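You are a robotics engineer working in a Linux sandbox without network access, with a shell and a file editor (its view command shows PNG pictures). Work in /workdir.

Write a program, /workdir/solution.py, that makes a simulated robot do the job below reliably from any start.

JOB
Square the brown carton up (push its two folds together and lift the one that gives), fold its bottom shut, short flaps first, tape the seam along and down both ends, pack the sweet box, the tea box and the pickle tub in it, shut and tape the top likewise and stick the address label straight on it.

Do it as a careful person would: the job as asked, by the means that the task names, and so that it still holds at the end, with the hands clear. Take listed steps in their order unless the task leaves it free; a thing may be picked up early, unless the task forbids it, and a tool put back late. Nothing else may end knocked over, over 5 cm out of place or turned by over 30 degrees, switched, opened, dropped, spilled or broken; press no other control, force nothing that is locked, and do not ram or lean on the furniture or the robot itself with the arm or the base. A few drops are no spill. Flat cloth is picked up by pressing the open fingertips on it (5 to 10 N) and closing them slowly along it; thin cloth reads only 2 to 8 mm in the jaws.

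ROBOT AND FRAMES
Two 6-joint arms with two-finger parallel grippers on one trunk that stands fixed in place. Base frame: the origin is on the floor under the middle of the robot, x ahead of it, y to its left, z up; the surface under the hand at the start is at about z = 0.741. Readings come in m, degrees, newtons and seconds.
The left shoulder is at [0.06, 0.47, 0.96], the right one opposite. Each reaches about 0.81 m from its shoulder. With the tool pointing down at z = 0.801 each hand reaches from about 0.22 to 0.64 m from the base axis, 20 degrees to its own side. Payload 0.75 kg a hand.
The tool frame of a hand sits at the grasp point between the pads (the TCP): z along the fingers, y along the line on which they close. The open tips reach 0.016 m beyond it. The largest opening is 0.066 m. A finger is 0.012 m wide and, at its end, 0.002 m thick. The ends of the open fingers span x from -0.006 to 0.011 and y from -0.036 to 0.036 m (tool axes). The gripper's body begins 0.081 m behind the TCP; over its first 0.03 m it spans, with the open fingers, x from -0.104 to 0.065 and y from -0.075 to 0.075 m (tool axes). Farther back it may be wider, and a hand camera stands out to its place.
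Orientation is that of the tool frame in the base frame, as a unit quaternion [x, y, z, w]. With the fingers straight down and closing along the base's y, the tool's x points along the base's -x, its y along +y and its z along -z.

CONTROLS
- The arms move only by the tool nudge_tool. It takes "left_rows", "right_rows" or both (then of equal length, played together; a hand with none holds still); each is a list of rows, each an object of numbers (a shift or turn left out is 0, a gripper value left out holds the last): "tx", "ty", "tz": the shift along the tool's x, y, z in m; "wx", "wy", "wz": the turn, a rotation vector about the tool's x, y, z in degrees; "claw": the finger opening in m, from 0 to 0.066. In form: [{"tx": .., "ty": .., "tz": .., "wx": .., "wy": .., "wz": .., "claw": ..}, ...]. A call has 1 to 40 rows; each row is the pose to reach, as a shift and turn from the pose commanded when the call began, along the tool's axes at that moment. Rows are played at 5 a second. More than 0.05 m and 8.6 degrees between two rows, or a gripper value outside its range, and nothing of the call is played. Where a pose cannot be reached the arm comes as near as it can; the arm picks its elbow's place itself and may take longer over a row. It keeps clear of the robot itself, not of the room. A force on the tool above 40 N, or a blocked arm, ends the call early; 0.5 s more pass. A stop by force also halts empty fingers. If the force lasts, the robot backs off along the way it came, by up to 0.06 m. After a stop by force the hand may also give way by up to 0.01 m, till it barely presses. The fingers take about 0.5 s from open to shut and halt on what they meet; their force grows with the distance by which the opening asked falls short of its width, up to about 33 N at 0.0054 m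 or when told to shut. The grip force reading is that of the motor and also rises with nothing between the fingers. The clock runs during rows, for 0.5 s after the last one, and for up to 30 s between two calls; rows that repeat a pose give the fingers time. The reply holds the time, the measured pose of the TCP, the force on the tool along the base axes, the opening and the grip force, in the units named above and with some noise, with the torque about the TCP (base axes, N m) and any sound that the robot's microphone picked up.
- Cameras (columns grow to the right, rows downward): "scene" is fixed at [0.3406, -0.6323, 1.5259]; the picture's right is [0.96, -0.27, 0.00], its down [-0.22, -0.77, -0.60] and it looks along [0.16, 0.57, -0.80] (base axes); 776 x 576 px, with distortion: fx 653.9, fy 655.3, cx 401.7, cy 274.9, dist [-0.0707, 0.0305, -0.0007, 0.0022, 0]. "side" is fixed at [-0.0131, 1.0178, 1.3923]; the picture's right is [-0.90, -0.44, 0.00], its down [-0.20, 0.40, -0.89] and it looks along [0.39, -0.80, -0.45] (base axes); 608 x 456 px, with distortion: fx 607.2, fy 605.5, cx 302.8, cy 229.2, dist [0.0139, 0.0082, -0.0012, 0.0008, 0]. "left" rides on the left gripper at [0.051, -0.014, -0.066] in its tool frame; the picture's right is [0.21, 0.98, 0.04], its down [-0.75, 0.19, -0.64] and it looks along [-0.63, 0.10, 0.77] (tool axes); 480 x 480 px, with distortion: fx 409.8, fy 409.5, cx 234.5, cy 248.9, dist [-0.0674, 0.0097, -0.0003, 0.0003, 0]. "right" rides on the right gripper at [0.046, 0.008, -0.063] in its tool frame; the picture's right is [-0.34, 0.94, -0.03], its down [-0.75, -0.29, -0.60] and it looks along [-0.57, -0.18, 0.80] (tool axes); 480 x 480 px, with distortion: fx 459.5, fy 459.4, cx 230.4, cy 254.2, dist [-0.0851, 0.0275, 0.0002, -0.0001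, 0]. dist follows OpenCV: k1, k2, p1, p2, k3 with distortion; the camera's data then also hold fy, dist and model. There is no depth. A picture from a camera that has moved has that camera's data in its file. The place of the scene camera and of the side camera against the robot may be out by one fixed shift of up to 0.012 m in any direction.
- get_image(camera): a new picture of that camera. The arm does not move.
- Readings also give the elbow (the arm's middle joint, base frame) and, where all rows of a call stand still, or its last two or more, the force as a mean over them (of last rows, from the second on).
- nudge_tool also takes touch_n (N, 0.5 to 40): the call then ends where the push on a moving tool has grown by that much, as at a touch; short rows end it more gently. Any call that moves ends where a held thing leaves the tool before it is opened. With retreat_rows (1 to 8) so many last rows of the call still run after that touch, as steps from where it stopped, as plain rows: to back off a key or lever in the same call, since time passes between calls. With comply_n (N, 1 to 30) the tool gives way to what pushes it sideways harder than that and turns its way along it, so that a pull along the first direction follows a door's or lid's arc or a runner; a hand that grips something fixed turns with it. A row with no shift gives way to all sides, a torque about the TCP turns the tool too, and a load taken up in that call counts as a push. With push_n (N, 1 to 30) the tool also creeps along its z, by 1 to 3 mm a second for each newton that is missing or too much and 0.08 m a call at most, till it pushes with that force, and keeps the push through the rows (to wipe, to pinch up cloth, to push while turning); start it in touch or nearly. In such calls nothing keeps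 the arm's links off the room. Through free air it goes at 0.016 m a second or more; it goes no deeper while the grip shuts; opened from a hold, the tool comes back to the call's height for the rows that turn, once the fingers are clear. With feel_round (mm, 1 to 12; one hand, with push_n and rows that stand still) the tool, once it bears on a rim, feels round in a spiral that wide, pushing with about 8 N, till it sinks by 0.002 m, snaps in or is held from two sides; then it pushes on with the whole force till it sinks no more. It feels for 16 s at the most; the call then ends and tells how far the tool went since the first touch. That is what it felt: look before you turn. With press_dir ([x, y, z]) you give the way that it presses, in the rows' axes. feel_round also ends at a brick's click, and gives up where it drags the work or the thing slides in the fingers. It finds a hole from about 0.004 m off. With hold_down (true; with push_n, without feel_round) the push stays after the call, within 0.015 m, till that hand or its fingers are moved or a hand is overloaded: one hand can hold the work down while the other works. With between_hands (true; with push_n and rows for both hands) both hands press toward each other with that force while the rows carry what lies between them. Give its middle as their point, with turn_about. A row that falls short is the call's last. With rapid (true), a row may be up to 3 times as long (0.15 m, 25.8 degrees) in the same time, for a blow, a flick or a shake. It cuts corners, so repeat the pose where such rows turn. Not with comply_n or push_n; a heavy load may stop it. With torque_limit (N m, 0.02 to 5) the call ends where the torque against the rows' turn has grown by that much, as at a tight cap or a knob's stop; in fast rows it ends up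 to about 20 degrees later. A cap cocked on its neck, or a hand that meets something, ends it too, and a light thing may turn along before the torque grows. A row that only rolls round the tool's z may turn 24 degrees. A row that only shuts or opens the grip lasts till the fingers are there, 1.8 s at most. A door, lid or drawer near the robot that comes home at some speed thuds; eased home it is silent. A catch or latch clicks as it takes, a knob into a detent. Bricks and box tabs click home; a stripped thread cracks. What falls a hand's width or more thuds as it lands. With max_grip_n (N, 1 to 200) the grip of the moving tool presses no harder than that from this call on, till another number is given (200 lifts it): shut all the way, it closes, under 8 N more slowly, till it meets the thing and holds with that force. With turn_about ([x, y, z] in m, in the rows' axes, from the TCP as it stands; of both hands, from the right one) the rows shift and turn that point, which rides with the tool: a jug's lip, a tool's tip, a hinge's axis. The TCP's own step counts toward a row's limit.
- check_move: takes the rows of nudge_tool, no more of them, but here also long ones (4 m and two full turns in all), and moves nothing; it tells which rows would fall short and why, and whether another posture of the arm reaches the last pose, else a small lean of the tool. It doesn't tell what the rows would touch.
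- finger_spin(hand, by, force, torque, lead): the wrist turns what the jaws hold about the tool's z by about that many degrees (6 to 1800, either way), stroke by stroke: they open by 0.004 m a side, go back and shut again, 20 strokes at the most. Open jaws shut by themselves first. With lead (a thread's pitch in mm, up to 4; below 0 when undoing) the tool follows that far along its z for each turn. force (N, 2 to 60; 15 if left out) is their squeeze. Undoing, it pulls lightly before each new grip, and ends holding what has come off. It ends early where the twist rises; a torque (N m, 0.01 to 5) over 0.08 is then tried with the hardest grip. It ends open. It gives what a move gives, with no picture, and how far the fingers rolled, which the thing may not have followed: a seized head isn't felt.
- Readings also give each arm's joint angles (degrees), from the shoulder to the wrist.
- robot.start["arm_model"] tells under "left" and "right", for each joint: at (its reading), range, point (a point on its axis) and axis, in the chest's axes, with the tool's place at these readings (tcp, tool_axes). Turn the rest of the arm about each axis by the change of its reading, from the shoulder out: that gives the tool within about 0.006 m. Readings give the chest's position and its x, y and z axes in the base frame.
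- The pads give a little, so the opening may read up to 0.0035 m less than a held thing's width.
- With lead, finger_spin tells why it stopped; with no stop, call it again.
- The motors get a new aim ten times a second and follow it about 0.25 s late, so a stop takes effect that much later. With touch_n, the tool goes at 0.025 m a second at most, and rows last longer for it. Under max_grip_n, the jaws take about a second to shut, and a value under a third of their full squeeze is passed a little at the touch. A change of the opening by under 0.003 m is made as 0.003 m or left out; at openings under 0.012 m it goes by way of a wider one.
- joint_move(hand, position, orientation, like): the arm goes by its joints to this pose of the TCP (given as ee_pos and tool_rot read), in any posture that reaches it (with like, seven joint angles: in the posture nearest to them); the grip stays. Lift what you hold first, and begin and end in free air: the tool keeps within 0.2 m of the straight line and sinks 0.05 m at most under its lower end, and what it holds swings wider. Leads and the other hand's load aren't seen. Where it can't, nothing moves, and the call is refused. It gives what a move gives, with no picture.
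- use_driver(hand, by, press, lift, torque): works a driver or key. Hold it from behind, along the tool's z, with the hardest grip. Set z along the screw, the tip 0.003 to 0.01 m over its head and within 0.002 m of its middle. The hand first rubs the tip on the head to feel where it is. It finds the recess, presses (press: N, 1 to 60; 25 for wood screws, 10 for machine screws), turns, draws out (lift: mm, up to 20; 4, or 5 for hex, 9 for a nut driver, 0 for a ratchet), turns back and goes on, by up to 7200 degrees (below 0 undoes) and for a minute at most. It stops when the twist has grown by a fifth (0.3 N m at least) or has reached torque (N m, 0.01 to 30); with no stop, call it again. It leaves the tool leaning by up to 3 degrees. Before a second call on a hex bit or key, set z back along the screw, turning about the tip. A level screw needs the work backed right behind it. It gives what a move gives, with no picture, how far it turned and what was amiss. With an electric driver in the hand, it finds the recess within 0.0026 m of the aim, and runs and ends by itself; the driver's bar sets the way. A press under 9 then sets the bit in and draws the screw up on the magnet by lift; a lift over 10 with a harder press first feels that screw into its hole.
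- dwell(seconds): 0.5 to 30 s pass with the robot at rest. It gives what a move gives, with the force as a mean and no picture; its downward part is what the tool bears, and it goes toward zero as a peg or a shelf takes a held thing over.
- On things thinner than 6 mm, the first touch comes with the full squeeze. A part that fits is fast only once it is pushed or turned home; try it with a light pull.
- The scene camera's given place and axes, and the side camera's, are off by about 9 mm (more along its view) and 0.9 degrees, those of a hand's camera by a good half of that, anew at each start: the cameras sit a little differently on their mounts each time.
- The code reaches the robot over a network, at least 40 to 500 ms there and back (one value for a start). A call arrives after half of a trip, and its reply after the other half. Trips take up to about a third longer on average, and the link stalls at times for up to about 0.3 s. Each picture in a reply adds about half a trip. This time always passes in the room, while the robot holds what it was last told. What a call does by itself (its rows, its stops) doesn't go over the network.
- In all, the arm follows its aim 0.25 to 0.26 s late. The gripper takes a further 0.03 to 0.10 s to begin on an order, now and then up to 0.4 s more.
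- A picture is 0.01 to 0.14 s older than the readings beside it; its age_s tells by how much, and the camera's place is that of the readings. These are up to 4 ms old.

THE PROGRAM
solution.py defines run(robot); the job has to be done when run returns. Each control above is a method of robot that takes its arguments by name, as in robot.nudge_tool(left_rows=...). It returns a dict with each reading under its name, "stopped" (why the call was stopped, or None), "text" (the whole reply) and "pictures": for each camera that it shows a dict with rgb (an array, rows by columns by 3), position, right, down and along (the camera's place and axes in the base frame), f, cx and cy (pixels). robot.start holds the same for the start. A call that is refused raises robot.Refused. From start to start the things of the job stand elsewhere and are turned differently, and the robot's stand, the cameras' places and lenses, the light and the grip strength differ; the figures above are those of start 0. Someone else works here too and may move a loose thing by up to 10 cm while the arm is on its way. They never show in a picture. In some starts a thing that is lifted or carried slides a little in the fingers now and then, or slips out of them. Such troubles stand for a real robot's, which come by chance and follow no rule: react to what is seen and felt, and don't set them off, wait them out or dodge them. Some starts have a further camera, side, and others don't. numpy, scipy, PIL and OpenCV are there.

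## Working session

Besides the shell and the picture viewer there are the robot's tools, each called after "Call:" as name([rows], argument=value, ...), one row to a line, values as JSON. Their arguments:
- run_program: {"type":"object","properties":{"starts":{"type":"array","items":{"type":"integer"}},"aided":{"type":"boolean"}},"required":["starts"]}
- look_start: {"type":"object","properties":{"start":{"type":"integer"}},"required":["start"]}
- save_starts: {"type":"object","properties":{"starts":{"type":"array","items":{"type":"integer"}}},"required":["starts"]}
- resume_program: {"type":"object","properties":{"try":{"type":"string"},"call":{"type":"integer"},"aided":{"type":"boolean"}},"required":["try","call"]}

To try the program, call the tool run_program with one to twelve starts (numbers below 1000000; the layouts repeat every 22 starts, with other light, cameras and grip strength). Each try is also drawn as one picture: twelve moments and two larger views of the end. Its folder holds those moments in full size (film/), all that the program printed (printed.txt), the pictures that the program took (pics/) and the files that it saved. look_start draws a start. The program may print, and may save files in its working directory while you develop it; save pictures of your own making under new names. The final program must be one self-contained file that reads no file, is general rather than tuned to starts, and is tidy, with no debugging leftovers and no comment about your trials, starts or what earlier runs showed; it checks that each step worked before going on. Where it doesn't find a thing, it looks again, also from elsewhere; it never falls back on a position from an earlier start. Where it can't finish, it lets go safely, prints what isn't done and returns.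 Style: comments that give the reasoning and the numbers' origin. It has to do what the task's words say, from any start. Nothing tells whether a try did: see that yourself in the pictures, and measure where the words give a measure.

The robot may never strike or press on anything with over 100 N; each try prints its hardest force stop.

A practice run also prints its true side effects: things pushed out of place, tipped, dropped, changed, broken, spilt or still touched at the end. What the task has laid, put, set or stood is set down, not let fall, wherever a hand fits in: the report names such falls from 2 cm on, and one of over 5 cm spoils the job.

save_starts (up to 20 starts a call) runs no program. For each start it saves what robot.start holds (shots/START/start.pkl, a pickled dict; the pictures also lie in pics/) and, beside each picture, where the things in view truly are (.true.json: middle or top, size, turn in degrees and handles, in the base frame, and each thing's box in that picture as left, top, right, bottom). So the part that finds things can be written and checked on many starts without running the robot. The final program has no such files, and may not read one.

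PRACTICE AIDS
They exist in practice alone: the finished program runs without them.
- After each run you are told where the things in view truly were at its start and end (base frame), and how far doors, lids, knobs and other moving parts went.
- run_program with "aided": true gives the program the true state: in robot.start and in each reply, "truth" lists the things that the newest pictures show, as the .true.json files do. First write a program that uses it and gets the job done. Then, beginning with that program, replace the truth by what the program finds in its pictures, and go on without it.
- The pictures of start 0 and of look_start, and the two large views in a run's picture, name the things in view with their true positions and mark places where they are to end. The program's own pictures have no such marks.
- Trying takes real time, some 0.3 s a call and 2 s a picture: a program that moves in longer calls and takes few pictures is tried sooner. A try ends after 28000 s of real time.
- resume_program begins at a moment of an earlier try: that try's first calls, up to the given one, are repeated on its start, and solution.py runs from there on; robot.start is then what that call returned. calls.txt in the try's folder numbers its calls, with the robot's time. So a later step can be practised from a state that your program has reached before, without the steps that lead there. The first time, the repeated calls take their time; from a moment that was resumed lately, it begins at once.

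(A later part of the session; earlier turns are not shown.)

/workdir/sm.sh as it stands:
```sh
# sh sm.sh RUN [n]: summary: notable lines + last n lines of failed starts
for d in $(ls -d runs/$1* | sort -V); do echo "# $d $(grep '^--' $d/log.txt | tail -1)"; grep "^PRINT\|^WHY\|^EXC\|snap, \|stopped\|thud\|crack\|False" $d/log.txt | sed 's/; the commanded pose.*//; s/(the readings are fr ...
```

```bash
cd /workdir && sh sm.sh 095 200 | grep -v "snap, rip\|^share" | head -120
```

```text
# runs/095_start304 -- tidying up
# runs/095_start305 -- tidying up
# runs/095_start306 -- tidying up
# runs/095_start312 -- tidying up
# runs/095_start313 -- tidying up
# runs/095_start314 -- tidying up
TEXT 395 ['stopped in row 5 (left hand): the held thing left the tool
PRINT 395 the sweet box slipped out of the hand; trying again | put_in>take ['body.move(arm, [over, above])']
TEXT 439 ['stopped in row 6 (left hand): the held thing left the tool
PRINT 439 the tea box slipped out of the hand; trying again | put_in>take ['body.move(arm, [over, above])']
TEXT 459 ['stopped in row 6 (left hand): the held thing left the tool
PRINT 459 the tea box slipped out of the hand; trying again | put_in>take ['body.move(arm, [over, above])']
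# runs/095_start315 -- tidying up
# runs/095_start316 -- taping the top
TEXT 158 ['stopped in row 6 (left hand): the held thing left the tool
PRINT 158 the pickle tub slipped out of the hand; trying again | take ['body.move(arm, [over, above])']
PRINT 426 Trouble with taping the bottom: a move was stopped: out of reach | tape>persist>lay_strip>persist>return_gun>put_back ['self.body.move(arm, away)']
WHY the right arm finds no room for its move
WHY right opt4 f0 reach 23/29 p=[231,97,925] q=None
PRINT 734 the right arm finds no room for its move |  ['_, far, near = body.begin(taping(lid, self.bench.gun), .02, alone=True']
WHY the right arm finds no room for its move
WHY right opt4 f0 reach 23/29 p=[229,94,926] q=None
PRINT 759 the right arm finds no room for its move |  ['_, far, near = body.begin(taping(lid, self.bench.gun), .02, alone=True']
WHY the right arm finds no room for its move
WHY right opt4 f0 reach 23/29 p=[228,93,928] q=None
PRINT 784 the right arm finds no room for its move |  ['_, far, near = body.begin(taping(lid, self.bench.gun), .02, alone=True']
WHY the right arm finds no room for its move
WHY right opt4 f0 reach 23/29 p=[227,93,928] q=None
PRINT 809 the right arm finds no room for its move |  ['_, far, near = body.begin(taping(lid, self.bench.gun), .02, alone=True']
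PRINT 822 Trouble with taping the top: the tape does not cover the seam and both ends | tape ["raise Failed('the tape does not cover the seam and both ends')"]
WHY the right arm finds no room for its move
WHY right opt4 f0 reach 23/29 p=[230,101,925] q=None
PRINT 854 the right arm finds no room for its move |  ['_, far, near = body.begin(taping(lid, self.bench.gun), .02, alone=True']
WHY the right arm finds no room for its move
WHY right opt4 f0 reach 23/29 p=[226,97,926] q=None
PRINT 879 the right arm finds no room for its move |  ['_, far, near = body.begin(taping(lid, self.bench.gun), .02, alone=True']
WHY the right arm finds no room for its move
WHY right opt4 f0 reach 23/29 p=[225,97,928] q=None
PRINT 904 the right arm finds no room for its move |  ['_, far, near = body.begin(taping(lid, self.bench.gun), .02, alone=True']
TEXT 929 ['stopped in row 6 (right hand): the held thing left the tool
PRINT 929 the tape gun slipped out of the hand; trying again | lay_strip>take_gun ['body.move(right, over, step=.015)']
WHY the right arm finds no room for its move
WHY right opt4 f0 reach 23/29 p=[225,97,928] q=None
PRINT 957 the right arm finds no room for its move |  ['_, far, near = body.begin(taping(lid, self.bench.gun), .02, alone=True']
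PRINT 970 Trouble with taping the top: the tape does not cover the seam and both ends | tape ["raise Failed('the tape does not cover the seam and both ends')"]
WHY the right arm finds no room for its move
WHY right opt5 f0 reach 22/28 p=[231,101,933] q=None
PRINT 1002 the right arm finds no room for its move |  ['_, far, near = body.begin(taping(lid, self.bench.gun), .02, alone=True']
WHY the right arm finds no room for its move
WHY right opt5 f0 reach 22/28 p=[228,98,936] q=None
PRINT 1027 the right arm finds no room for its move |  ['_, far, near = body.begin(taping(lid, self.bench.gun), .02, alone=True']
WHY the right arm finds no room for its move
WHY right opt4 f0 reach 23/29 p=[225,101,928] q=None
PRINT 1052 the right arm finds no room for its move |  ['_, far, near = body.begin(taping(lid, self.bench.gun), .02, alone=True']
WHY the right arm finds no room for its move
WHY right opt5 f0 reach 22/28 p=[227,97,937] q=None
PRINT 1077 the right arm finds no room for its move |  ['_, far, near = body.begin(taping(lid, self.bench.gun), .02, alone=True']
PRINT 1090 Trouble with taping the top: the tape does not cover the seam and both ends | tape ["raise Failed('the tape does not cover the seam and both ends')"]
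WHY the right arm finds no room for its move
WHY right opt5 f0 reach 22/28 p=[229,102,933] q=None
PRINT 1122 the right arm finds no room for its move |  ['_, far, near = body.begin(taping(lid, self.bench.gun), .02, alone=True']
TEXT 1126 ['stopped in row 4 (right hand): the held thing left the tool
PRINT 1126 the tape gun slipped out of the hand; trying again | return_gun>put_back>set_down ['body.move(arm, lifted(low, .012), step=.014)']
WHY the right arm finds no room for its move
WHY right opt5 f0 reach 22/28 p=[225,99,937] q=None
PRINT 1199 the right arm finds no room for its move |  ['_, far, near = body.begin(taping(lid, self.bench.gun), .02, alone=True']
WHY the right arm finds no room for its move
WHY right opt5 f0 reach 22/28 p=[224,98,937] q=None
PRINT 1224 the right arm finds no room for its move |  ['_, far, near = body.begin(taping(lid, self.bench.gun), .02, alone=True']
WHY the right arm finds no room for its move
WHY right opt4 f0 reach 23/29 p=[222,102,928] q=None
PRINT 1249 the right arm finds no room for its move |  ['_, far, near = body.begin(taping(lid, self.bench.gun), .02, alone=True']
PRINT 1262 Trouble with taping the top: the tape does not cover the seam and both ends | tape ["raise Failed('the tape does not cover the seam and both ends')"]
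EXC gave up
# runs/095_start317 -- setting it in place again
TEXT 95 ['stopped in row 6 (left hand): the held thing left the tool
PRINT 95 the tea box slipped out of the hand; trying again | take ['body.move(arm, [over, above])']
PRINT 487 Trouble with setting it in place again: the carton is not in the jaws | set_in_place>grip_card ["raise Failed('the carton is not in the jaws')"]
PRINT 515 Trouble with setting it in place again: the carton is not to be seen as it should be | look_again ['bench.watch(arms, .03, corners=(90, 90) if carton.upper == TOP else (1']
PRINT 538 Trouble with setting it in place again: the carton is not to be seen as it should be | look_again ['bench.watch(arms, .03, corners=(90, 90) if carton.upper == TOP else (1']
PRINT 561 Trouble with setting it in place again: the carton is not to be seen as it should be | look_again ['bench.watch(arms, .03, corners=(90, 90) if carton.upper == TOP else (1']
EXC gave up
# runs/095_start318 -- tidying up
# runs/095_start319 -- tidying up
# runs/095_start320 -- tidying up
```

```bash
cd /workdir && cat src/h_job.py
```

```text
# ======================================================================== the job

class Job:
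    def __init__(self, robot):
        self.body = Body(robot)
        self.bench = Bench(self.body)
        self.plan = Plan(self.bench)
        self.left, self.right = self.body.arms
        self.gun_shift = Pose()         # how far the robot has moved the tape gun from where it lay
        self.folding = True             # whether the upper short flaps may have been bent
        self.tacked = False             # whether tape holds the upper flaps down
        self.slip = np.zeros(3)         # how far the gun's roller has slid in the hand, in the gun's axes
        self.label_manner = None        # how the hand has taken the label

    def steps(self):
        """What is to be done, in order."""
        (sweets, tea, tub), plan = self.bench.goods, self.plan
        return [('finding the things', self.bench.survey), ('planning where to work', self.prepare), ('making room', self.clear),
                ('opening the carton', self.open_carton), ('squaring it up', self.square), ('setting it in place', lambda: self.set_in_place(plan.bottom)),
                ('shutting the bottom', self.shut), ('taping the bottom', self.tape), ('seeing that there is still room', self.clear),
                ('turning the carton over', self.turn_over), ('spreading its top flaps', self.splay),
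                ('packing the sweet box', lambda: self.pack(sweets, 1)), ('packing the tea box', lambda: self.pack(tea, -1)),
                ('packing the pickle tub', lambda: self.pack(tub, 0)), ('setting it in place again', lambda: self.set_in_place(plan.top)),
                ('shutting the top', self.shut), ('taping the top', self.tape), ('sticking the label on', self.stick_label)]

    def work(self):
        undone = [name for name, _ in itertools.dropwhile(lambda step: self.accomplish(*step), self.steps())]
        if self.bench.gun.pose and not self.accomplish('tidying up', self.tidy_up):
            undone.append('tidying up')
        print('Not done: ' + ', '.join(undone) if undone else 'The carton is packed, taped and labelled.')

    def accomplish(self, name, step):
        """Whether the step gets done. If it fails, for whatever reason, it is begun anew from the state that it has left."""
        for attempt in range(4):
            try:
                if attempt and self.bench.carton:
                    self.look_again()
                step()
                return True
            except Exception as trouble:
                print(f'Trouble with {name}: {trouble}')
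                self.let_go()
        return False

    def let_go(self):
        """Draw both hands out of the work, put back what they carry and park them."""
        arms = sorted(self.body.arms, key=lambda arm: bool(arm.holding))
        for arm in arms[::-1]:
            if not arm.idle:
                self.withdraw(arm)
        for arm in arms:
            with suppress(Failed):
                if arm.holding and arm.holding.home:
                    self.put_back(arm)
                self.body.park(arm)

    def look_again(self):
        """Find the carton in whatever shape it may have by now."""
        bench, arms, carton = self.bench, self.body.arms, self.bench.carton
        if not carton.stands:
            if bench.watch(arms, .03, corners=(2, 40)).corner < GIVEN:
                bench.carton.corner = FLAT.corner
        elif self.tacked:
            bench.watch(arms, .03)
        else:
            short = np.arange(4, 85, 16) if self.folding else ()
            flaps = {key: [min(carton.flaps[key], DOWN - SPRING), *angles]
                     for key, angles in zip(carton.upper_flaps[::-1], [AJAR] * 2 + [short] * 2)}
            bench.watch(arms, .03, corners=(90, 90) if carton.upper == TOP else (12, 96), flaps=flaps)

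    def prepare(self):
        self.persist(self.bench.gun, self.right, self.ready_gun)
        self.plan.make()

    def approach(self, thing, move):
        """Go to the second pose of the move that `move()` gives for the thing's place. Gives the move's poses.

        Someone may move the thing while the hand is on its way, so it looks from both poses.
        """
        bench, body, stayed = self.bench, self.body, False
        for _ in range(5):
            before, arm = thing.pose, getattr(self, move().hand)
            way, = body.begin(move())
            sure = bench.confirm(thing, bench.sight.picture(arm)) or stayed
            if sure and norm(thing.pose.p - before.p) < .012:
                way = [thing.pose @ before.inv() @ pose for pose in way]
                body.move(arm, way[1], step=.018)
                if sure := stayed or bench.lies_still(thing, bench.sight.picture(arm)):
                    return way
                body.move(arm, way[0])
            if not sure:
                bench.seek(thing, arm)
            stayed = not sure and norm(thing.pose.p - before.p) < .012
        raise Failed(f'the {thing.name} is not where it seems to be')

    def grasp(self, arm, thing, hold, width, **options):
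        """Go the last of the way to the hold and shut the jaws, which should then stand that wide."""
        body = self.body
        body.settle(arm)
        with suppress(Stopped):
            body.move(arm, hold, step=.012)
        if norm(arm.pose.p - hold.p) > .009:
            raise Missed(f'the fingers came down on the {thing.name}')
        body.settle(arm)
        if abs(body.grip(arm, 0., **options) - width) > .2 * width:
            raise Missed(f'the jaws missed the {thing.name}')
        arm.carry(thing)

    def set_down(self, arm, low):
        """Lower what the hand holds till it bears at the hand's pose `low`, and let go."""
        body = self.body
        body.move(arm, lifted(low, .012), step=.014)
        body.settle(arm)
        with suppress(Stopped):
            body.move(arm, lifted(low, -.002), step=.005)
        if arm.pose.p[2] > low.p[2] + .015:
            raise Failed(f'the {arm.holding.name} has caught on something')
        arm.carry(False)
        body.grip(arm, min(arm.width + .02, OPEN), max_grip_n=200)

    def put_back(self, arm):
        thing = arm.holding
        pose, (over, low, *away) = thing.home
        self.body.begin(Move(arm.hand, arm.width, [(0, [over, low])], touches=['table'], least=-.01))
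        self.set_down(arm, low)
        self.bench.enter(thing, pose)
        self.body.move(arm, away)
        thing.home, arm.idle = None, True

    def withdraw(self, arm):
        """Draw the hand back and up as far as the arm can. Unless it carries something, it opens a little first."""
        arm.idle = True
        with suppress(Failed):
            self.body.move(arm, arm.pose)
            if not arm.holding:
                self.body.grip(arm, min(arm.width + .025, OPEN), max_grip_n=200)
        for back, up in ((.03, 0), (.015, .05)):
            with suppress(Failed):
                self.body.move(arm, lifted(arm.aim.back(back), up), step=.012)

    def regain(self, thing, arm, trouble):
        """The hand has missed the thing or lost it. It backs off and looks for it."""
        print(f'{trouble}; trying again')
        self.withdraw(arm)
        with suppress(Failed):
            self.bench.seek(thing, arm)

    def persist(self, thing, arm, action):
        for _ in range(3):
            try:
                return action()
            except Missed as trouble:
                self.regain(thing, arm, trouble)
        return action()

    # -------------------------------------------------------------------- the goods

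    def take(self, good, arm, dip):
        body = self.body
        above, over, hold = self.approach(good, lambda: taking(good, good.pose, arm.hand, dip, LEANS))
        self.grasp(arm, good, hold, good.size[1], max_grip_n=GENTLE)
        good.size[:2] *= (arm.width + .001) / good.size[1]
        good.home = good.pose, (over, hold, over, above)
        arm.carry(good, good.boxes(good_hold(good, dip).inv()))
        del body.things[good.name]
        body.move(arm, [over, above])

    def put_aside(self, good, arm, suits):
        """Move the good to a free spot that suits; False if this arm cannot."""
        bench, body = self.bench, self.body
        others = body.solids(without=['table', good.name])
        room = np.minimum(np.minimum(self.plan.keep_out.distance(bench.places + .03 * UP), others.distance(bench.places)), .085)
        places = bench.places[np.argsort(.05 * np.linalg.norm(bench.places - good.pose.p, axis=1) - room)]
        spots = [placed(p, azimuth(p - shoulder('left')) + turn) for p in places for turn in (0, 35, -35, 70)]
        spots = [spot for spot in spots if others.distance(skin_of(good.boxes(spot))).min() > .028
                 and (bench.table.inv() @ skin_of(good.boxes(spot)))[:, 0].min() > .01]
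        for dip in filter(lambda dip: self.body.can(taking(good, good.pose, arm.hand, dip, LEANS)), TAKING_DIPS):
            for spot in filter(lambda spot: suits(good, spot) and self.body.can(taking(good, spot, arm.hand, dip)), spots):
                try:
                    self.take(good, arm, dip)
                    (above, over, low), = body.begin(taking(good, spot, arm.hand, dip))
                    body.move(arm, over)
                    self.set_down(arm, low)
                    bench.enter(good, spot)
                    body.move(arm, [over, above])
                    arm.idle = True
                except Missed as trouble:
                    self.regain(good, arm, trouble)
                return True
        return False

    def clear(self):
        """Put the goods where they are out of the way and the left hand can take them for packing."""
        def in_reach(good, pose):
            return self.body.can(taking(good, pose, 'left', TAKING_DIPS[1]))

        for _ in range(10):
            self.bench.review(self.left)
            waiting = [good for good in self.bench.goods if not self.plan.at_hand(good, good.pose)]
            if not (any(self.put_aside(good, self.left, self.plan.at_hand) for good in waiting)
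                    or any(self.put_aside(good, self.right, in_reach) for good in waiting if not in_reach(good, good.pose))):
                return

    def pack(self, good, place):
        self.persist(good, self.left, lambda: self.put_in(good, place))

    def part_packets(self, tub):
        """The empty fingers open where the tub is to stand, and so push the packets clear of that place."""
        body, arm = self.body, self.left
        (high, over, low), _ = body.begin(packing(self.bench.carton.lid, tub, 0))
        body.move(arm, over, claw=.012)
        body.settle(arm)
        with suppress(Stopped):
            body.move(arm, low, step=.014)
        body.play({arm: [arm.aim] * 8}, {arm: np.linspace(.012, OPEN, 8)})
        body.move(arm, [low.back(.025), over, high], step=.015)

    def put_in(self, good, place):
        body, bench, arm, lid = self.body, self.bench, self.left, self.bench.carton.lid
        if bench.carton.covers(good.pose.p):
            return
        if not place:
            self.part_packets(good)
        dip = body.choose(packing(lid, good, place), alone=True)[2]
        self.take(good, arm, dip)
        (high, over, low), _ = body.begin(packing(lid, good, place, [dip]))
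        body.move(arm, over, step=.018)
        self.set_down(arm, low)
        good.pose = low @ good_hold(good, dip).inv()
        body.move(arm, [low.back(.025), over, high], step=.015)
        if not bench.packed(good):
            raise Missed(f'the {good.name} is not to be seen in the carton')

    # -------------------------------------------------------------------- squaring up

    def drag(self):
        body, bench, flat = self.body, self.bench, self.bench.carton
        ways = {arm: body.begin(dragging(flat, self.plan.flat, arm.hand))[0] for arm in body.arms}
        body.move_both({arm: [way[1], arm.pressing(way[1], -10 * UP)] for arm, way in ways.items()}, step=.012)
        # Near its shoulder an arm is stiff, and pushing outward it wedges itself. So the hands go by the height that they have felt.
        ways = {arm: [lifted(pose, np.clip(arm.pose.p[2] - way[1].p[2], -.005, .006)) for pose in way] for arm, way in ways.items()}
        body.move_both({arm: [arm.pressing(b, 5 * unit(b.p - a.p + 1e-6) - 11 * UP) for a, b in zip(way[1:-2], way[2:-1])]
                        for arm, way in ways.items()}, step=.012)
        body.move_both({arm: way[-2:] for arm, way in ways.items()})
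        bench.enter_carton(flat.at(sliding(flat, self.plan.flat)[-1]))
        bench.watch([self.right], .03, corners=(2, 40) if flat.corner > GIVEN else None)

    def squeeze(self, higher):
        """Push the folds together and lift the right one.

        It gives only if the push passes between the two layers; 4 mm above or below, it clamps them
        shut. So the right hand first feels for the table, and takes its height from there.
        """
        body, left, right, flat = self.body, self.left, self.right, self.bench.carton
        along = flat.pose.R[:, 0]
        (_, before, *arc), tip = body.begin(popping(flat))
        (_, stop), = body.begin(stopping(flat))
        ground = lifted(before, self.bench.height - min((before @ corner)[2] for corner in (FRONT_TIP, REAR_TIP)))
        body.move_both({left: [lifted(stop, .008)], right: [lifted(ground, .008)]})
        body.settle(left, right)
        body.move_both({left: [left.pressing(stop, -10 * UP)], right: [right.pressing(ground, -8 * UP)]}, step=.008)
        higher += np.clip(right.pose.p[2] - ground.p[2], -.004, .005)
        body.move(right, lifted(before, higher))
        pushes = [push * unit(flat.edge(0) - pose @ tip) for pose, (_, push) in zip(arc, GIVING)]
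        with suppress(Stopped):
            body.creep(right, lifted(arc[0], higher).shifted(-.01 * along), 4)
            body.move_both({right: [right.pressing(lifted(pose, higher), push, tip) for pose, push in zip(arc, pushes)],
                            left: [left.pressing(stop, -.6 * level(push) - 10 * UP) for push in pushes]}, step=.007)
        body.move_both({right: [right.pose, right.pose.shifted(.05 * along - .02 * UP)], left: [left.pose] * 2}, step=.01)
        body.move_both({right: [right.aim.shifted(.02 * along + .06 * UP)], left: [left.aim.shifted(.06 * UP - .015 * along)]})
        left.idle = right.idle = True

    def open_carton(self):
        """Drag the carton to where it can be squeezed, and squeeze it till it gives. If it slides off meanwhile, it is dragged back."""
        def handy(flat):
            if flat.corner > GIVEN:
                return any(self.body.can(lifting(flat, self.plan.bend)) for lifting in (raising, rearing))
            return lies_at(flat, self.plan.flat)

        heights = [-.002, -.0035, 0, -.002, .002]
        while True:
            for _ in range(2):
                if not handy(self.bench.carton):
                    self.drag()
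< truncated lines 287-531 >
        way, = body.begin(shifting_gun(gun.pose, gun.pose @ change))
        self.grasp(right, gun, way[1], HANDLE)
        body.move(right, way[2:-1], step=.008, turn=4)
        right.carry(False)
        body.grip(right, .048)
        self.bench.enter(gun, gun.pose @ change)
        if not gun.home:
            self.gun_shift = self.gun_shift @ change
        body.move(right, way[-1])
        self.bench.seek(gun, right)

    def ready_gun(self):
        """Where the wrist cannot turn to the handle's heading, or the trunk is in the way, the gun is first turned a little."""
        gun, others = self.bench.gun, self.body.solids(without=['table', 'tape gun'])
        changes = sorted(itertools.product((0, .02, -.02, .04), (0, .02, -.02, .04, -.04), range(-180, 180, 5)), key=lambda c: norm(c * np.array([600, 600, 1])))

        def handy(pose, play):
            return all(self.body.can(taking_gun(pose @ placed((0, 0, 0), turn))) for turn in np.arange(-play, play + 1, 2))

        def suits(change):
            points = skin_of(gun.boxes(gun.pose @ change))
            return others.distance(points).min() > .01 and handy(gun.pose @ change, 6)

        for _ in range(3):
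            if handy(gun.pose, 2):
                return
            self.bench.seek(gun, self.right)
            for change in filter(suits, (placed((x, y, 0), turn) for x, y, turn in changes)):
                if self.body.can(shifting_gun(gun.pose, gun.pose @ change)):
                    self.shift_gun(change)
                    break

    def right_gun(self):
        """The gun is laid down at a free spot near its own, with its handle about toward the shoulder."""
        body, gun, right = self.body, self.bench.gun, self.right
        others, foot = body.solids(without=['table', gun.name]), level(shoulder('right')) + self.bench.height * UP
        spots = [placed(foot + reach * heading(yaw), yaw + turn) for reach in (.36, .4, .44) for yaw in range(-40, 31, 10) for turn in (25, -25)]
        for spot in sorted(spots, key=lambda spot: norm(spot.p - gun.home[0].p)):
            if others.distance(skin_of(gun.boxes(spot))).min() > .02 and body.can(righting_gun(gun.pose, spot)):
                break
        else:
            raise NoRoom('there is no room to turn the tape gun over')
        (_, take, *way, away), = body.begin(righting_gun(gun.pose, spot))
        self.grasp(right, gun, take, HANDLE)
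        body.move(right, way, step=.015)
        right.carry(False)
        body.grip(right, .048)
        self.bench.enter(gun, spot)
        body.move(right, away)

    def take_gun(self):
        body, gun, right = self.body, self.bench.gun, self.right
        # It has a home only if it was taken and has not been put back: it has fallen.
        if gun.home and self.bench.gun_overturned(right):
            self.right_gun()
            if self.bench.gun_overturned(right):
                raise Missed('the tape gun still lies on its wrong side')
        self.ready_gun()
        above, before, hold, over = self.approach(gun, lambda: taking_gun(gun.pose))
        self.grasp(right, gun, hold, HANDLE)
        gun.home = gun.home or (gun.pose, (over, hold, before, above))
        right.carry(gun, gun.boxes(GUN_HOLD.inv()), (4., GUN_HOLD.inv() @ [.02, 0, .029]))
        del body.things[gun.name]
        body.move(right, over, step=.015)

    def return_gun(self):
        if not self.right.holding:
            self.take_gun()
        elif self.roller()[0] < -WALL - .03:
            # Back along the seam: from the near end the joints would swing the gun high and wide.
            with suppress(OutOfReach):
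                self.roll((-WALL - .045, ROOF + .04, 55, 0, 0), (0, ROOF + .04, 70, 0, 0), (WALL, ROOF + .04, 85, 0, 0), step=.025)
        self.put_back(self.right)

    def tidy_up(self):
        """The gun goes back as near to where it lay as the hand can bring it."""
        def restore():
            changes = (Pose().toward(self.gun_shift.inv(), share) for share in np.linspace(1, .2, 9))
            for change in itertools.islice((c for c in changes if self.body.can(shifting_gun(gun.pose, gun.pose @ c))), 1):
                self.shift_gun(change)

        gun = self.bench.gun
        if norm(self.gun_shift.p) > .025 or self.gun_shift.angle_to(Pose()) > 18:
            self.bench.seek(gun, self.right)
            self.persist(gun, self.right, restore)
        for arm in self.body.arms:
            self.body.park(arm)

    def roller(self):
        """Where the roller is, in the lid's axes."""
        return self.bench.carton.lid.inv() @ self.right.pose @ GUN_HOLD.inv() @ (ROLLER + self.slip)

    def roll(self, *stations, step=.007):
        """Each station is the roller's x and z over the seam, the gun's slope, and the push along x and z. Gives where the roller is."""
        right, lid, roller = self.right, self.bench.carton.lid, GUN_HOLD.inv() @ ROLLER
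        self.body.move(right, [right.pressing(rolling(lid, x, z, slope) @ Pose(-self.slip @ GUN_HOLD.R), lid.R @ [fx, 0, fz], roller)
                               for x, z, slope, fx, fz in stations], step=step, turn=4)
        if norm(self.roller()[::2] - stations[-1][:2]) > .03 + .0015 * norm(stations[-1][3:]):
            raise Failed('the tape gun has caught on something')
        return self.roller()

    def aim_gun(self):
        """The gun may have slid in the jaws on its way. The left hand's camera looks along the seam and shows where the roller is."""
        self.slip = np.zeros(3)
        expected = self.roll((*HOVER, 88, 0, 0), step=.012) + HANG
        seen = self.bench.find_roller(self.bench.sight.picture(self.left), expected)
        if seen is not None:
            # The gun points down, with its z to the right. Two millimetres may be the camera's error.
            _, beside, above = seen - expected - np.clip(seen - expected, -.002, .002)
            self.slip = np.array([-above, 0, -beside])
        self.roll((WALL + .016, HOVER[1], 85, 0, 0), step=.012)

    def begin_strip(self, far):
        """Up the far wall and along a third of the seam.

        The tape takes hold under about 10 N. Unrolling it takes about 4 N and, on bare card, is heard as a rip.
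        """
        body, roll = self.body, self.roll
        roll((WALL + .018, -TAIL - .006, far, 0, 0), (WALL + .012, -TAIL - .004, far, 0, 0), step=.012)
        body.settle(self.right)
        # The roller rises as it comes in: rolled back over its own start, the tape would snap.
        roll((WALL, -TAIL, far, -11, 1), step=.005)
        roll((WALL, -.03, far, -11, 2), (WALL, -.008, far, -11, 3), step=.01)
        # The roller has to be clear of the edge before it goes on, or it would push the carton along.
        over = ROOF + .007
        over += max(ROOF + .003 - roll((WALL, .002, far, -5, 4), (WALL - .002, over, 90, -2, 4))[2], 0)
        body.heard = ''
        roll((WALL - .002, over, 90, -2, 4), (END - .008, over, 85, -4, 2), (END - .016, ROOF, 85, -4, -7), (.04, ROOF, 85, -4, -8))
        roll((.04, ROOF, 85, 0, -10))
        if not (self.tacked or body.heard.endswith('rip')):
            raise Failed('the tape does not run along the seam')

    def end_strip(self, near):
        """On along the seam and down the near wall; there the gun is tilted so that its blade cuts."""
        body, roll = self.body, self.roll
        roll((.03, ROOF, 85, -4, -8), (-.07, ROOF, 60, -4, -8), (.008 - END, ROOF, 38, -4, -8))
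        # Again the roller has to be clear of the edge, but only just: drawn far out, the tape tears.
        over, flat = WALL + .002, near - 5
        over += np.clip(roll((-WALL, ROOF, 30, -4, -1), (-over, .006, flat, -3, -1))[0] + WALL + .003, -.004, .02)
        deep = roll((-over, .006, flat, -3, -1), (-over, -.003, flat, 0, -4), (-WALL, -.006, flat, 10, -3), (-WALL, -.016, flat, 10, -1), step=.005)[0] + WALL
        # The push turns the gun in the jaws. Then the roller seems to be in the wall, and it is lower than it seems.
        low = np.clip(deep, .003, .014) - TAIL
        roll((-WALL, low, near, 10, -1), step=.008)
        body.heard = ''
        for higher, slope in ((0, 46), (0, 54), (.002, 60), (.009, 54), (.011, 64), (.016, 70)):
            roll((-WALL, low + higher, slope, 10, -1))
            if body.heard.endswith('snap'):
                roll((-WALL - .03, low + higher, slope, 0, 0), (-WALL - .045, -.02, 50, 0, 0), step=.012)
                return
        raise Failed('the tape is not cut')

    def lift_off(self, arm, distance=.07):
        self.body.move(arm, [arm.pose, arm.pose.back(distance)], step=.015)
        arm.idle = True

    def lay_strip(self):
        """Fetch the gun, run it over the seam and put it back; False if the strip was broken off.

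        Each strip starts from a fresh grip, as the gun creeps in the jaws.
        """
        body, left, right, whole = self.body, self.left, self.right, False
        if left.idle:
            self.regain_hold()
        self.take_gun()
        lid = self.bench.carton.lid
        try:
            _, far, near = body.begin(taping(lid, self.bench.gun), .02, alone=True)
            self.aim_gun()
            self.begin_strip(far)
            # That much tape holds the flaps. The left hand makes way and holds the carton from the side.
            self.tacked = True
            self.lift_off(left)
            self.hold_down(steadying(lid))
            self.end_strip(near)
            whole = True
        except Failed as trouble:
            if not right.holding:
                raise
            print(trouble)
            outward = lid.R[:, 0] * np.sign(self.roller()[0])
            with suppress(OutOfReach, Stopped):
                body.move(right, [right.pose, right.pose.shifted(.025 * outward + .01 * UP)], step=.01)
                body.move(right, lifted(right.aim, .04), step=.01)
        if self.tacked:
            self.lift_off(left)
            body.park(left)
        self.persist(self.bench.gun, right, self.return_gun)
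        return whole

    def tape(self):
        """If the strip is not seen to be whole, another one is laid over it."""
        bench, strips = self.bench, 0
        for _ in range(4):
            strips += self.persist(bench.gun, self.right, self.lay_strip)
            if not self.tacked:
                self.check_hold()
                continue
            bench.watch(self.body.arms[::-1])
            if bench.taped():
                return
            if strips == 3:
                print('Three strips have been laid, yet the pictures do not show tape everywhere.')
                return
        raise Failed('the tape does not cover the seam and both ends')

    # -------------------------------------------------------------------- turning over

    def turn_over(self):
        body, bench, goal = self.body, self.bench, standing(self.plan.fill, upper=TOP)
        if bench.carton.upper == TOP:
            return
        plans = {arm: body.begin(turning(bench.carton, goal, arm.hand)) for arm in body.arms}
        body.move_both({arm: [way[1].shifted(-.006 * inward[0])] for arm, (way, inward) in plans.items()})
        body.settle(*body.arms)
        squeezing = {arm: [arm.pressing(pose, 10 * n) for pose, n in zip(way[1:], inward)] for arm, (way, inward) in plans.items()}
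        body.move_both({arm: way[:1] for arm, way in squeezing.items()}, step=.004)
        body.move_both({arm: way[1:-1] for arm, way in squeezing.items()}, step=.012)
        body.move_both({arm: way[-1:] for arm, way in squeezing.items()}, step=.005)
        body.move_both({arm: [arm.pose, way[-1]] for arm, (way, _) in plans.items()}, step=.008)
        self.folding = self.tacked = False
        bench.enter_carton(goal)
        bench.watch(body.arms)

    def splay(self):
        """Bend both long flaps outward, each against the other, so that the gripper fits in."""
        def keep_in_place():
            if norm((self.bench.carton.middle - self.plan.fill.p)[:2]) > .02:
                self.left.idle = self.right.idle = True
                with suppress(NoRoom):
                    self.set_in_place(self.plan.fill)

        body = self.body
        keep_in_place()
        for _ in range(3):
            lid = self.bench.carton.lid
            ways = {arm: body.begin(splaying(lid, arm.hand))[0] for arm in body.arms}
            body.move_both({arm: way[1:2] for arm, way in ways.items()})
            body.move_both({arm: [arm.pressing(pose, folding_force(lid, EY * SIDE[arm.hand], min(f, 0), .058)) for pose, f in zip(way[1:], SPLAY)]
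                            for arm, way in ways.items()}, step=.008)
            body.move_both({arm: [arm.pose, lifted(arm.pose, .09)] for arm in body.arms}, step=.012)
            _, rests = self.watch_flaps(body.arms, 0, 0, [-45, -25, -8], [-45, -25, -8])
            keep_in_place()
            if max(rests[2:]) < -25:
                return
        raise Failed('the long flaps do not stay spread')

    # -------------------------------------------------------------------- the label

    def press_label(self, x):
        (_, press), = self.body.begin(pressing_lid(self.bench.carton.lid, 'right', x, LABEL_SIDE, .03, (75, 68, 60, 52, 44)), .015)
        self.body.move(self.right, [press, self.right.pressing(press, -10 * UP)], step=.008, rest=2)

    def take_label(self):
        body, left, label = self.body, self.left, self.bench.label
        self.bench.seek(label, left)
        (_, pinch, peeled), *manner = body.begin(taking_label(label, self.bench.carton.lid, body.can), .02)
        body.settle(left)
        body.move(left, pinch, step=.008)
        body.settle(left)
        body.grip(left, 0.)
        self.label_manner = manner
        left.carry(label, [Box(pinch.inv() @ label.pose, (-.057, .057), (-.038, .038), label.size[2] + np.array([-.03, .005]))])
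        body.move(left, peeled, step=.006)
        body.move(left, lifted(peeled, .04), step=.012)

    def lay_label(self):
        """The right hand holds the label's far end down while the left draws its lower finger off the glue."""
        body, left, lid = self.body, self.left, self.bench.carton.lid
        (_, *way, off, away), = body.begin(laying_label(lid, *self.label_manner), .015)
        body.settle(left)
        body.move(left, way, step=.006)
        left.carry(False)
        self.press_label(.03)
        body.move(left, lifted(way[-1], .006), claw=.012, rest=3)
        body.move(left, off, step=.005)
        body.move(left, away, step=.012)
        body.park(left)
        self.lift_off(self.right, .03)

    def stick_label(self):
        if not self.label_manner:
            self.take_label()
        if self.left.holding:
            self.lay_label()
        for x in (0, -.033):
            self.press_label(x)
            self.lift_off(self.right, .03)
        if not self.bench.labelled():
            self.label_manner = None
            raise Failed('the label is not to be seen on the lid')


def run(robot):
    Job(robot).work()
```

```bash
cd /workdir && sed -n 285,535p src/h_job.py
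```

```text
                if not handy(self.bench.carton):
                    self.drag()
            if self.bench.carton.corner > GIVEN:
                return
            if not heights:
                raise Failed('the carton does not give')
            self.squeeze(heights.pop(0))
            self.look_again()

    def grip_card(self, arm):
        if self.body.grip(arm, 0.) < .0015:
            raise Failed('the carton is not in the jaws')

    def rear(self):
        """The lower finger lifts the fold while the jaws close. They squeeze the tube flat, but it opens again when they let go."""
        body, right, spot = self.body, self.right, self.plan.bend
        (_, before, take, pinch, *way, low, away), = body.begin(rearing(self.bench.carton, spot))
        body.move(right, [before, take], step=.015)
        body.play({right: [take.toward(pinch, t) for t in np.linspace(0, 1, 8)]}, {right: np.linspace(.036, .014, 8)})
        self.grip_card(right)
        body.move(right, way, step=.015, turn=6, rest=3)
        body.move(right, low, step=.006)
        self.bench.enter_carton(bent(lifted(spot, -.006), OPENED))
        body.play({right: [low] * 10}, {right: np.linspace(.012, .046, 10)})
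        body.move(right, away, step=.012)
        self.bench.watch(body.arms, .03, corners=(4, 30))

    def square(self):
        """Stand the tube up, bend it past square since the creases spring back, and fold in a short flap that keeps it square."""
        body, bench, right, spot = self.body, self.bench, self.right, self.plan.bend
        if not bench.carton.stands:
            self.open_carton()
            body.park(self.left)
            if not body.can(raising(bench.carton, spot)):
                self.rear()
        corner = bench.carton.corner if bench.carton.stands else OPENED
        if corner > SQUARISH and bench.carton.flaps[LEFT, BOTTOM] > CREASED:
            return
        way, hold = body.begin(raising(bench.carton, spot, corner))
        body.move(right, way[1:3])
        self.grip_card(right)
        body.move(right, way[3:11], rest=3)
        body.move(right, way[11], step=.008)
        bench.enter_carton(bent(spot, corner))
        if corner < SQUARISH and not any(self.bend(hold) for _ in range(3)):
            raise Failed('the tube does not stay open')
        if not any(self.crease() for _ in range(3)):
            raise Failed('the first short flap does not stay in')
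        body.grip(right, .03)
        body.move(right, lifted(right.aim.back(.03), .012))
        bench.watch(body.arms, corners=(80, 96), flaps={(LEFT, BOTTOM): (50, 34, 18)})

    def bend(self, hold):
        body, bench, left, right, spot = self.body, self.bench, self.left, self.right, self.plan.bend
        first = bench.enter_carton(bent(spot, bench.carton.corner))
        body.move(right, first.flap(BACK, BOTTOM) @ hold, step=.012)
        _, manner = body.begin(bending(spot, first.corner))
        for corners, gap in ((np.linspace(first.corner, OVERBENT, 12), 0), (np.linspace(150, 75, 6), .025)):
            tubes = [bent(spot, corner) for corner in corners]
            body.move_both({left: [pushing_wall(tube, *manner, gap) for tube in tubes],
                            right: [tube.flap(BACK, BOTTOM) @ hold for tube in tubes]}, step=.015)
        body.move(left, left.aim.back(.04))
        # The tube has turned in the jaws, so they let it settle on the table and take it anew.
        tube = bench.enter_carton(bent(lifted(spot, -.006), 84))
        body.move(right, lifted(tube.flap(BACK, BOTTOM) @ hold, -.003))
        body.grip(right, .024)
        tube = bench.watch([left], .03, corners=(12, 92))
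        body.move(right, tube.flap(BACK, BOTTOM) @ hold, step=.008)
        self.grip_card(right)
        return tube.corner > SQUARISH

    def crease(self):
        body, bench, left, right, tube = self.body, self.bench, self.left, self.right, self.bench.carton
        square, hold = tube.at(tube.wall(BACK) @ Carton(Pose(), 90.).wall(BACK).inv(), 90.), right.aim
        lid = placed(square.lid.p, azimuth(square.pose.R[:, 0]))
        way, = body.begin(creasing(lid))
        body.settle(left)
        self.fold(left, way[1:], [.8 * folding_force(lid, -EX, f, .058) for f in FOLD], hold, 0)
        body.move_both({left: [way[-1].shifted(lid.R @ [-.07, 0, .07])], right: [hold]})
        bench.enter_carton(square)
        return bench.watch([left], corners=(80, 96), flaps={(LEFT, BOTTOM): (50, 34, 18, 0)}).flaps[LEFT, BOTTOM] > CREASED

    def set_in_place(self, spot):
        body, stages = self.body, self.plan.passage(self.bench.carton, spot)
        move = carrying(stages)
        arm = getattr(self, move.hand)
        (_, take, *way, away), = body.begin(move)
        body.move(arm, take, step=.015)
        self.grip_card(arm)
        body.move(arm, way, step=.015, turn=6)
        body.grip(arm, .03)
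        body.move(arm, away)
        self.bench.enter_carton(stages[-1])

    # -------------------------------------------------------------------- shutting

    def note_flaps(self, *angles):
        """Note the angles of the upper flaps: near and far short, far and near long."""
        carton = self.bench.carton
        carton.flaps.update(zip(carton.upper_flaps, angles))
        self.bench.enter_carton(carton)

    def watch_flaps(self, arms, *angles):
        """Look at the standing carton. Gives its lid and the angles of its upper flaps.

        Each angle is given as a number where it is known, and else as a list of those that are likely.
        """
        self.note_flaps(*(np.ravel(angle)[0] for angle in angles))
        keys = self.bench.carton.upper_flaps
        unsure = {key: angle for key, angle in zip(keys, angles) if np.ndim(angle)}
        # Shut bottom flaps keep the carton square.
        square = all(self.bench.carton.flaps[k, BOTTOM] == DOWN for k in range(4))
        carton = self.bench.watch(arms, corners=(90, 90) if square else (80, 96), flaps=unsure)
        return carton.lid, [carton.flaps[key] for key in keys]

    def fold(self, arm, way, forces, hold, down, tip=TIP):
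        """One hand folds a flap while the other, at `hold`, presses the carton down and takes up the sideways push."""
        other = self.body.other(arm)
        self.body.move_both({arm: [arm.pressing(pose, force, tip) for pose, force in zip(way, forces)],
                             other: [other.pressing(hold, -down * UP - .75 * level(force)) for force in forces]}, step=.008)

    def sink(self, arm, height):
        """Press springy flaps harder or less hard, till the hand stands at that height."""
        for _ in range(4):
            if abs(arm.pose.p[2] - height) > .004:
                self.body.move(arm, lifted(arm.aim, np.clip(height - arm.pose.p[2], -.01, .01)), step=.005, rest=2)

    def shut(self):
        """Short flaps first. The flaps spring back, so one hand always holds down what has been folded.

        If the hands have had to let go, a long flap that has been folded still leans in so far that it keeps the short ones down.
        """
        near, *others = (self.bench.carton.flaps[key] for key in self.bench.carton.upper_flaps)
        lid, rests = self.watch_flaps(self.body.arms, [near, near - 15, near + 15], *([angle] for angle in others))
        self.folding = True
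        if rests[2] < FOLDED:
            self.shut_short(lid, rests)
            lid, rests = self.watch_flaps([self.left], DOWN, DOWN, [rests[2]], rests[3])
            rests[2] = self.wring(lid, rests[2])
        if rests[3] < FOLDED:
            self.shut_long(lid, rests)
        else:
            self.span()

    def shut_short(self, lid, rests):
        body, left, right = self.body, self.left, self.right
        far, near = body.begin(far_short(lid))[0], body.begin(near_short(lid))[0]
        pushes = [closing_force(lid, -EX, f, .052, rests[0]) for f in FOLD]
        pulls = [closing_force(lid, EX, f, .065, rests[1]) for f in FOLD[:-1]]
        tip, beyond = outer_tip(far[1].R, lid.R[:, 0]), .006 * lid.R[:, 0]
        if rests[0] < CREASED:
            # Two new creases are bent against each other; one alone would slide the carton along on its taped bottom.
            body.move(right, [far[1].shifted(2 * beyond), far[1].shifted(beyond)], step=.015)
            body.settle(left, right)
            body.move_both({left: [left.pressing(pose, push) for pose, push in zip(near[1:-1], pushes)],
                            right: [right.pressing(pose, pull, tip) for pose, pull in zip(far[1:-1], pulls)]}, step=.008)
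            body.move(left, left.pressing(near[-1], -14 * UP), step=.008)
        else:
            stop = far[1].shifted(lid.R @ [.002, 0, -.036])
            body.move(right, [far[1].shifted(2 * beyond), stop.shifted(beyond)], step=.015)
            body.settle(left, right)
            self.fold(left, near[1:], pushes, stop, 0)
            body.move_both({left: [left.pressing(near[-1], -14 * UP)] * 2, right: [stop.shifted(beyond), far[1].shifted(beyond)]}, step=.012)
            self.fold(right, far[1:-1], pulls, near[-1], 14, tip)
        body.move(right, [right.pressing(lifted(far[-1], .003), -5 * UP), right.pressing(far[-1], -8 * UP)], step=.005)
        # A centimetre deep: any higher and the long flap jams on the short ones, much deeper and it meets the hand.
        self.sink(right, far[-1].p[2] - .008)
        body.move_both({left: [lifted(near[-1], .015), near[-1].shifted(lid.R @ [-.09, 0, .03])],
                        right: [right.pressing(right.aim, -5 * UP)] * 2})
        self.sink(right, far[-1].p[2] - .01)

    def wring(self, lid, rest):
        body, left = self.body, self.left
        way, = body.begin(wringing(lid, rest), .015)
        body.move(left, way[1], step=.015)
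        body.settle(left)
        body.grip(left, 0.)
        body.move(left, way[2:-1], step=.01)
        body.grip(left, .024)
        body.move(left, way[-1])
        self.note_flaps(DOWN, DOWN, wrung(rest))
        return wrung(rest)

    def shut_long(self, lid, rests):
        body, left, right = self.body, self.left, self.right
        rest = min(rests[2], FOLDED)
        way, = body.begin(far_long(lid, rest), .015)
        hold = way[-1]
        self.fold(left, way[1:], [closing_force(lid, EY, f, out, max(rests[2], 20)) for f, out in long_fold(rest)], right.aim, 1)
        body.move(left, left.pressing(hold, -14 * UP))
        if not right.idle:
            body.move(right, [right.pose, right.pose.back(.12)])
        lid, rests = self.watch_flaps([right], DOWN, DOWN, DOWN, [rests[3], rests[3] - 15])
        _, y, z = lid.inv() @ left.pose @ FRONT_TIP
        if not .01 < y < .04 or abs(z) > .012:
            raise Failed('the left hand does not hold the far long flap down')

        way, = body.begin(near_long(lid, rests[3]))
        self.fold(right, way[1:], [closing_force(lid, -EY, f, out, rests[3]) for f, out in long_fold(rests[3])], hold, 14)
        body.move(right, right.pressing(way[-1], -10 * UP))
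        # With the spring of the flaps, that push reads as 15 N or more.
        if right.force[2] < 6:
            raise Failed('the right hand has missed the near long flap')

        # The left hand, tilted so that its free finger clears the near flap's edge, opens across the seam and holds both flaps.
        toward = np.sign(hold.R[:, 1] @ lid.R[:, 1])
        stages = [(0, 5), (0, 10)] + [(w, 10) for w in np.linspace(.012, .048, 6)] + [(.048, 10), (.048, 5), (.048, 0), (.048, 0)]
        rows = []
        for k, (opening, tilt) in enumerate(stages):
            tip = FRONT_TIP + EY * toward * opening / 2
            pose = with_tip(hold @ FRONT_TIP, rot(lid.R[:, 0], -tilt) @ hold.R, tip)
            rows.append(left.pressing(pose, -14 * UP, tip) if k < 9 else left.pressing(pose, -22 * UP, FRONT_TIP))
        try:
            body.play({left: rows}, {left: [opening for opening, _ in stages]})
        except Stopped:
            if left.width < .044:
                raise
            body.move(left, left.pressing(left.pose, -22 * UP, FRONT_TIP), rest=3)
        body.move(right, [right.pose, right.pose.back(.08)])
        self.check_hold()

    def hold_down(self, move):
        (_, hold), = self.body.begin(move, .015)
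        self.body.move(self.left, [hold, self.left.pressing(hold, -18 * UP)], step=.01)

    def span(self):
        self.hold_down(spanning(self.bench.carton.lid))
        self.check_hold()

    def regain_hold(self):
        carton = self.bench.carton
        if min(carton.flaps[key] for key in carton.upper_flaps[2:]) < FOLDED:
            self.shut()
        else:
            self.span()

    def check_hold(self):
        lid, _ = self.watch_flaps([self.right], DOWN, DOWN, DOWN, DOWN)
        tips = np.array([lid.inv() @ self.left.pose @ (FRONT_TIP + EY * side * self.left.width / 2) for side in (-1, 1)])
        if tips[:, 1].min() > -.004 or tips[:, 1].max() < .004 or np.abs(tips[:, 2]).max() > .012:
            raise Failed('the left hand does not hold both long flaps down')

    # -------------------------------------------------------------------- taping

    def shift_gun(self, change):
        """Slide the gun to a pose that is given in its own axes."""
        body, gun, right = self.body, self.bench.gun, self.right
        way, = body.begin(shifting_gun(gun.pose, gun.pose @ change))
        self.grasp(right, gun, way[1], HANDLE)
        body.move(right, way[2:-1], step=.008, turn=4)
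        right.carry(False)
```

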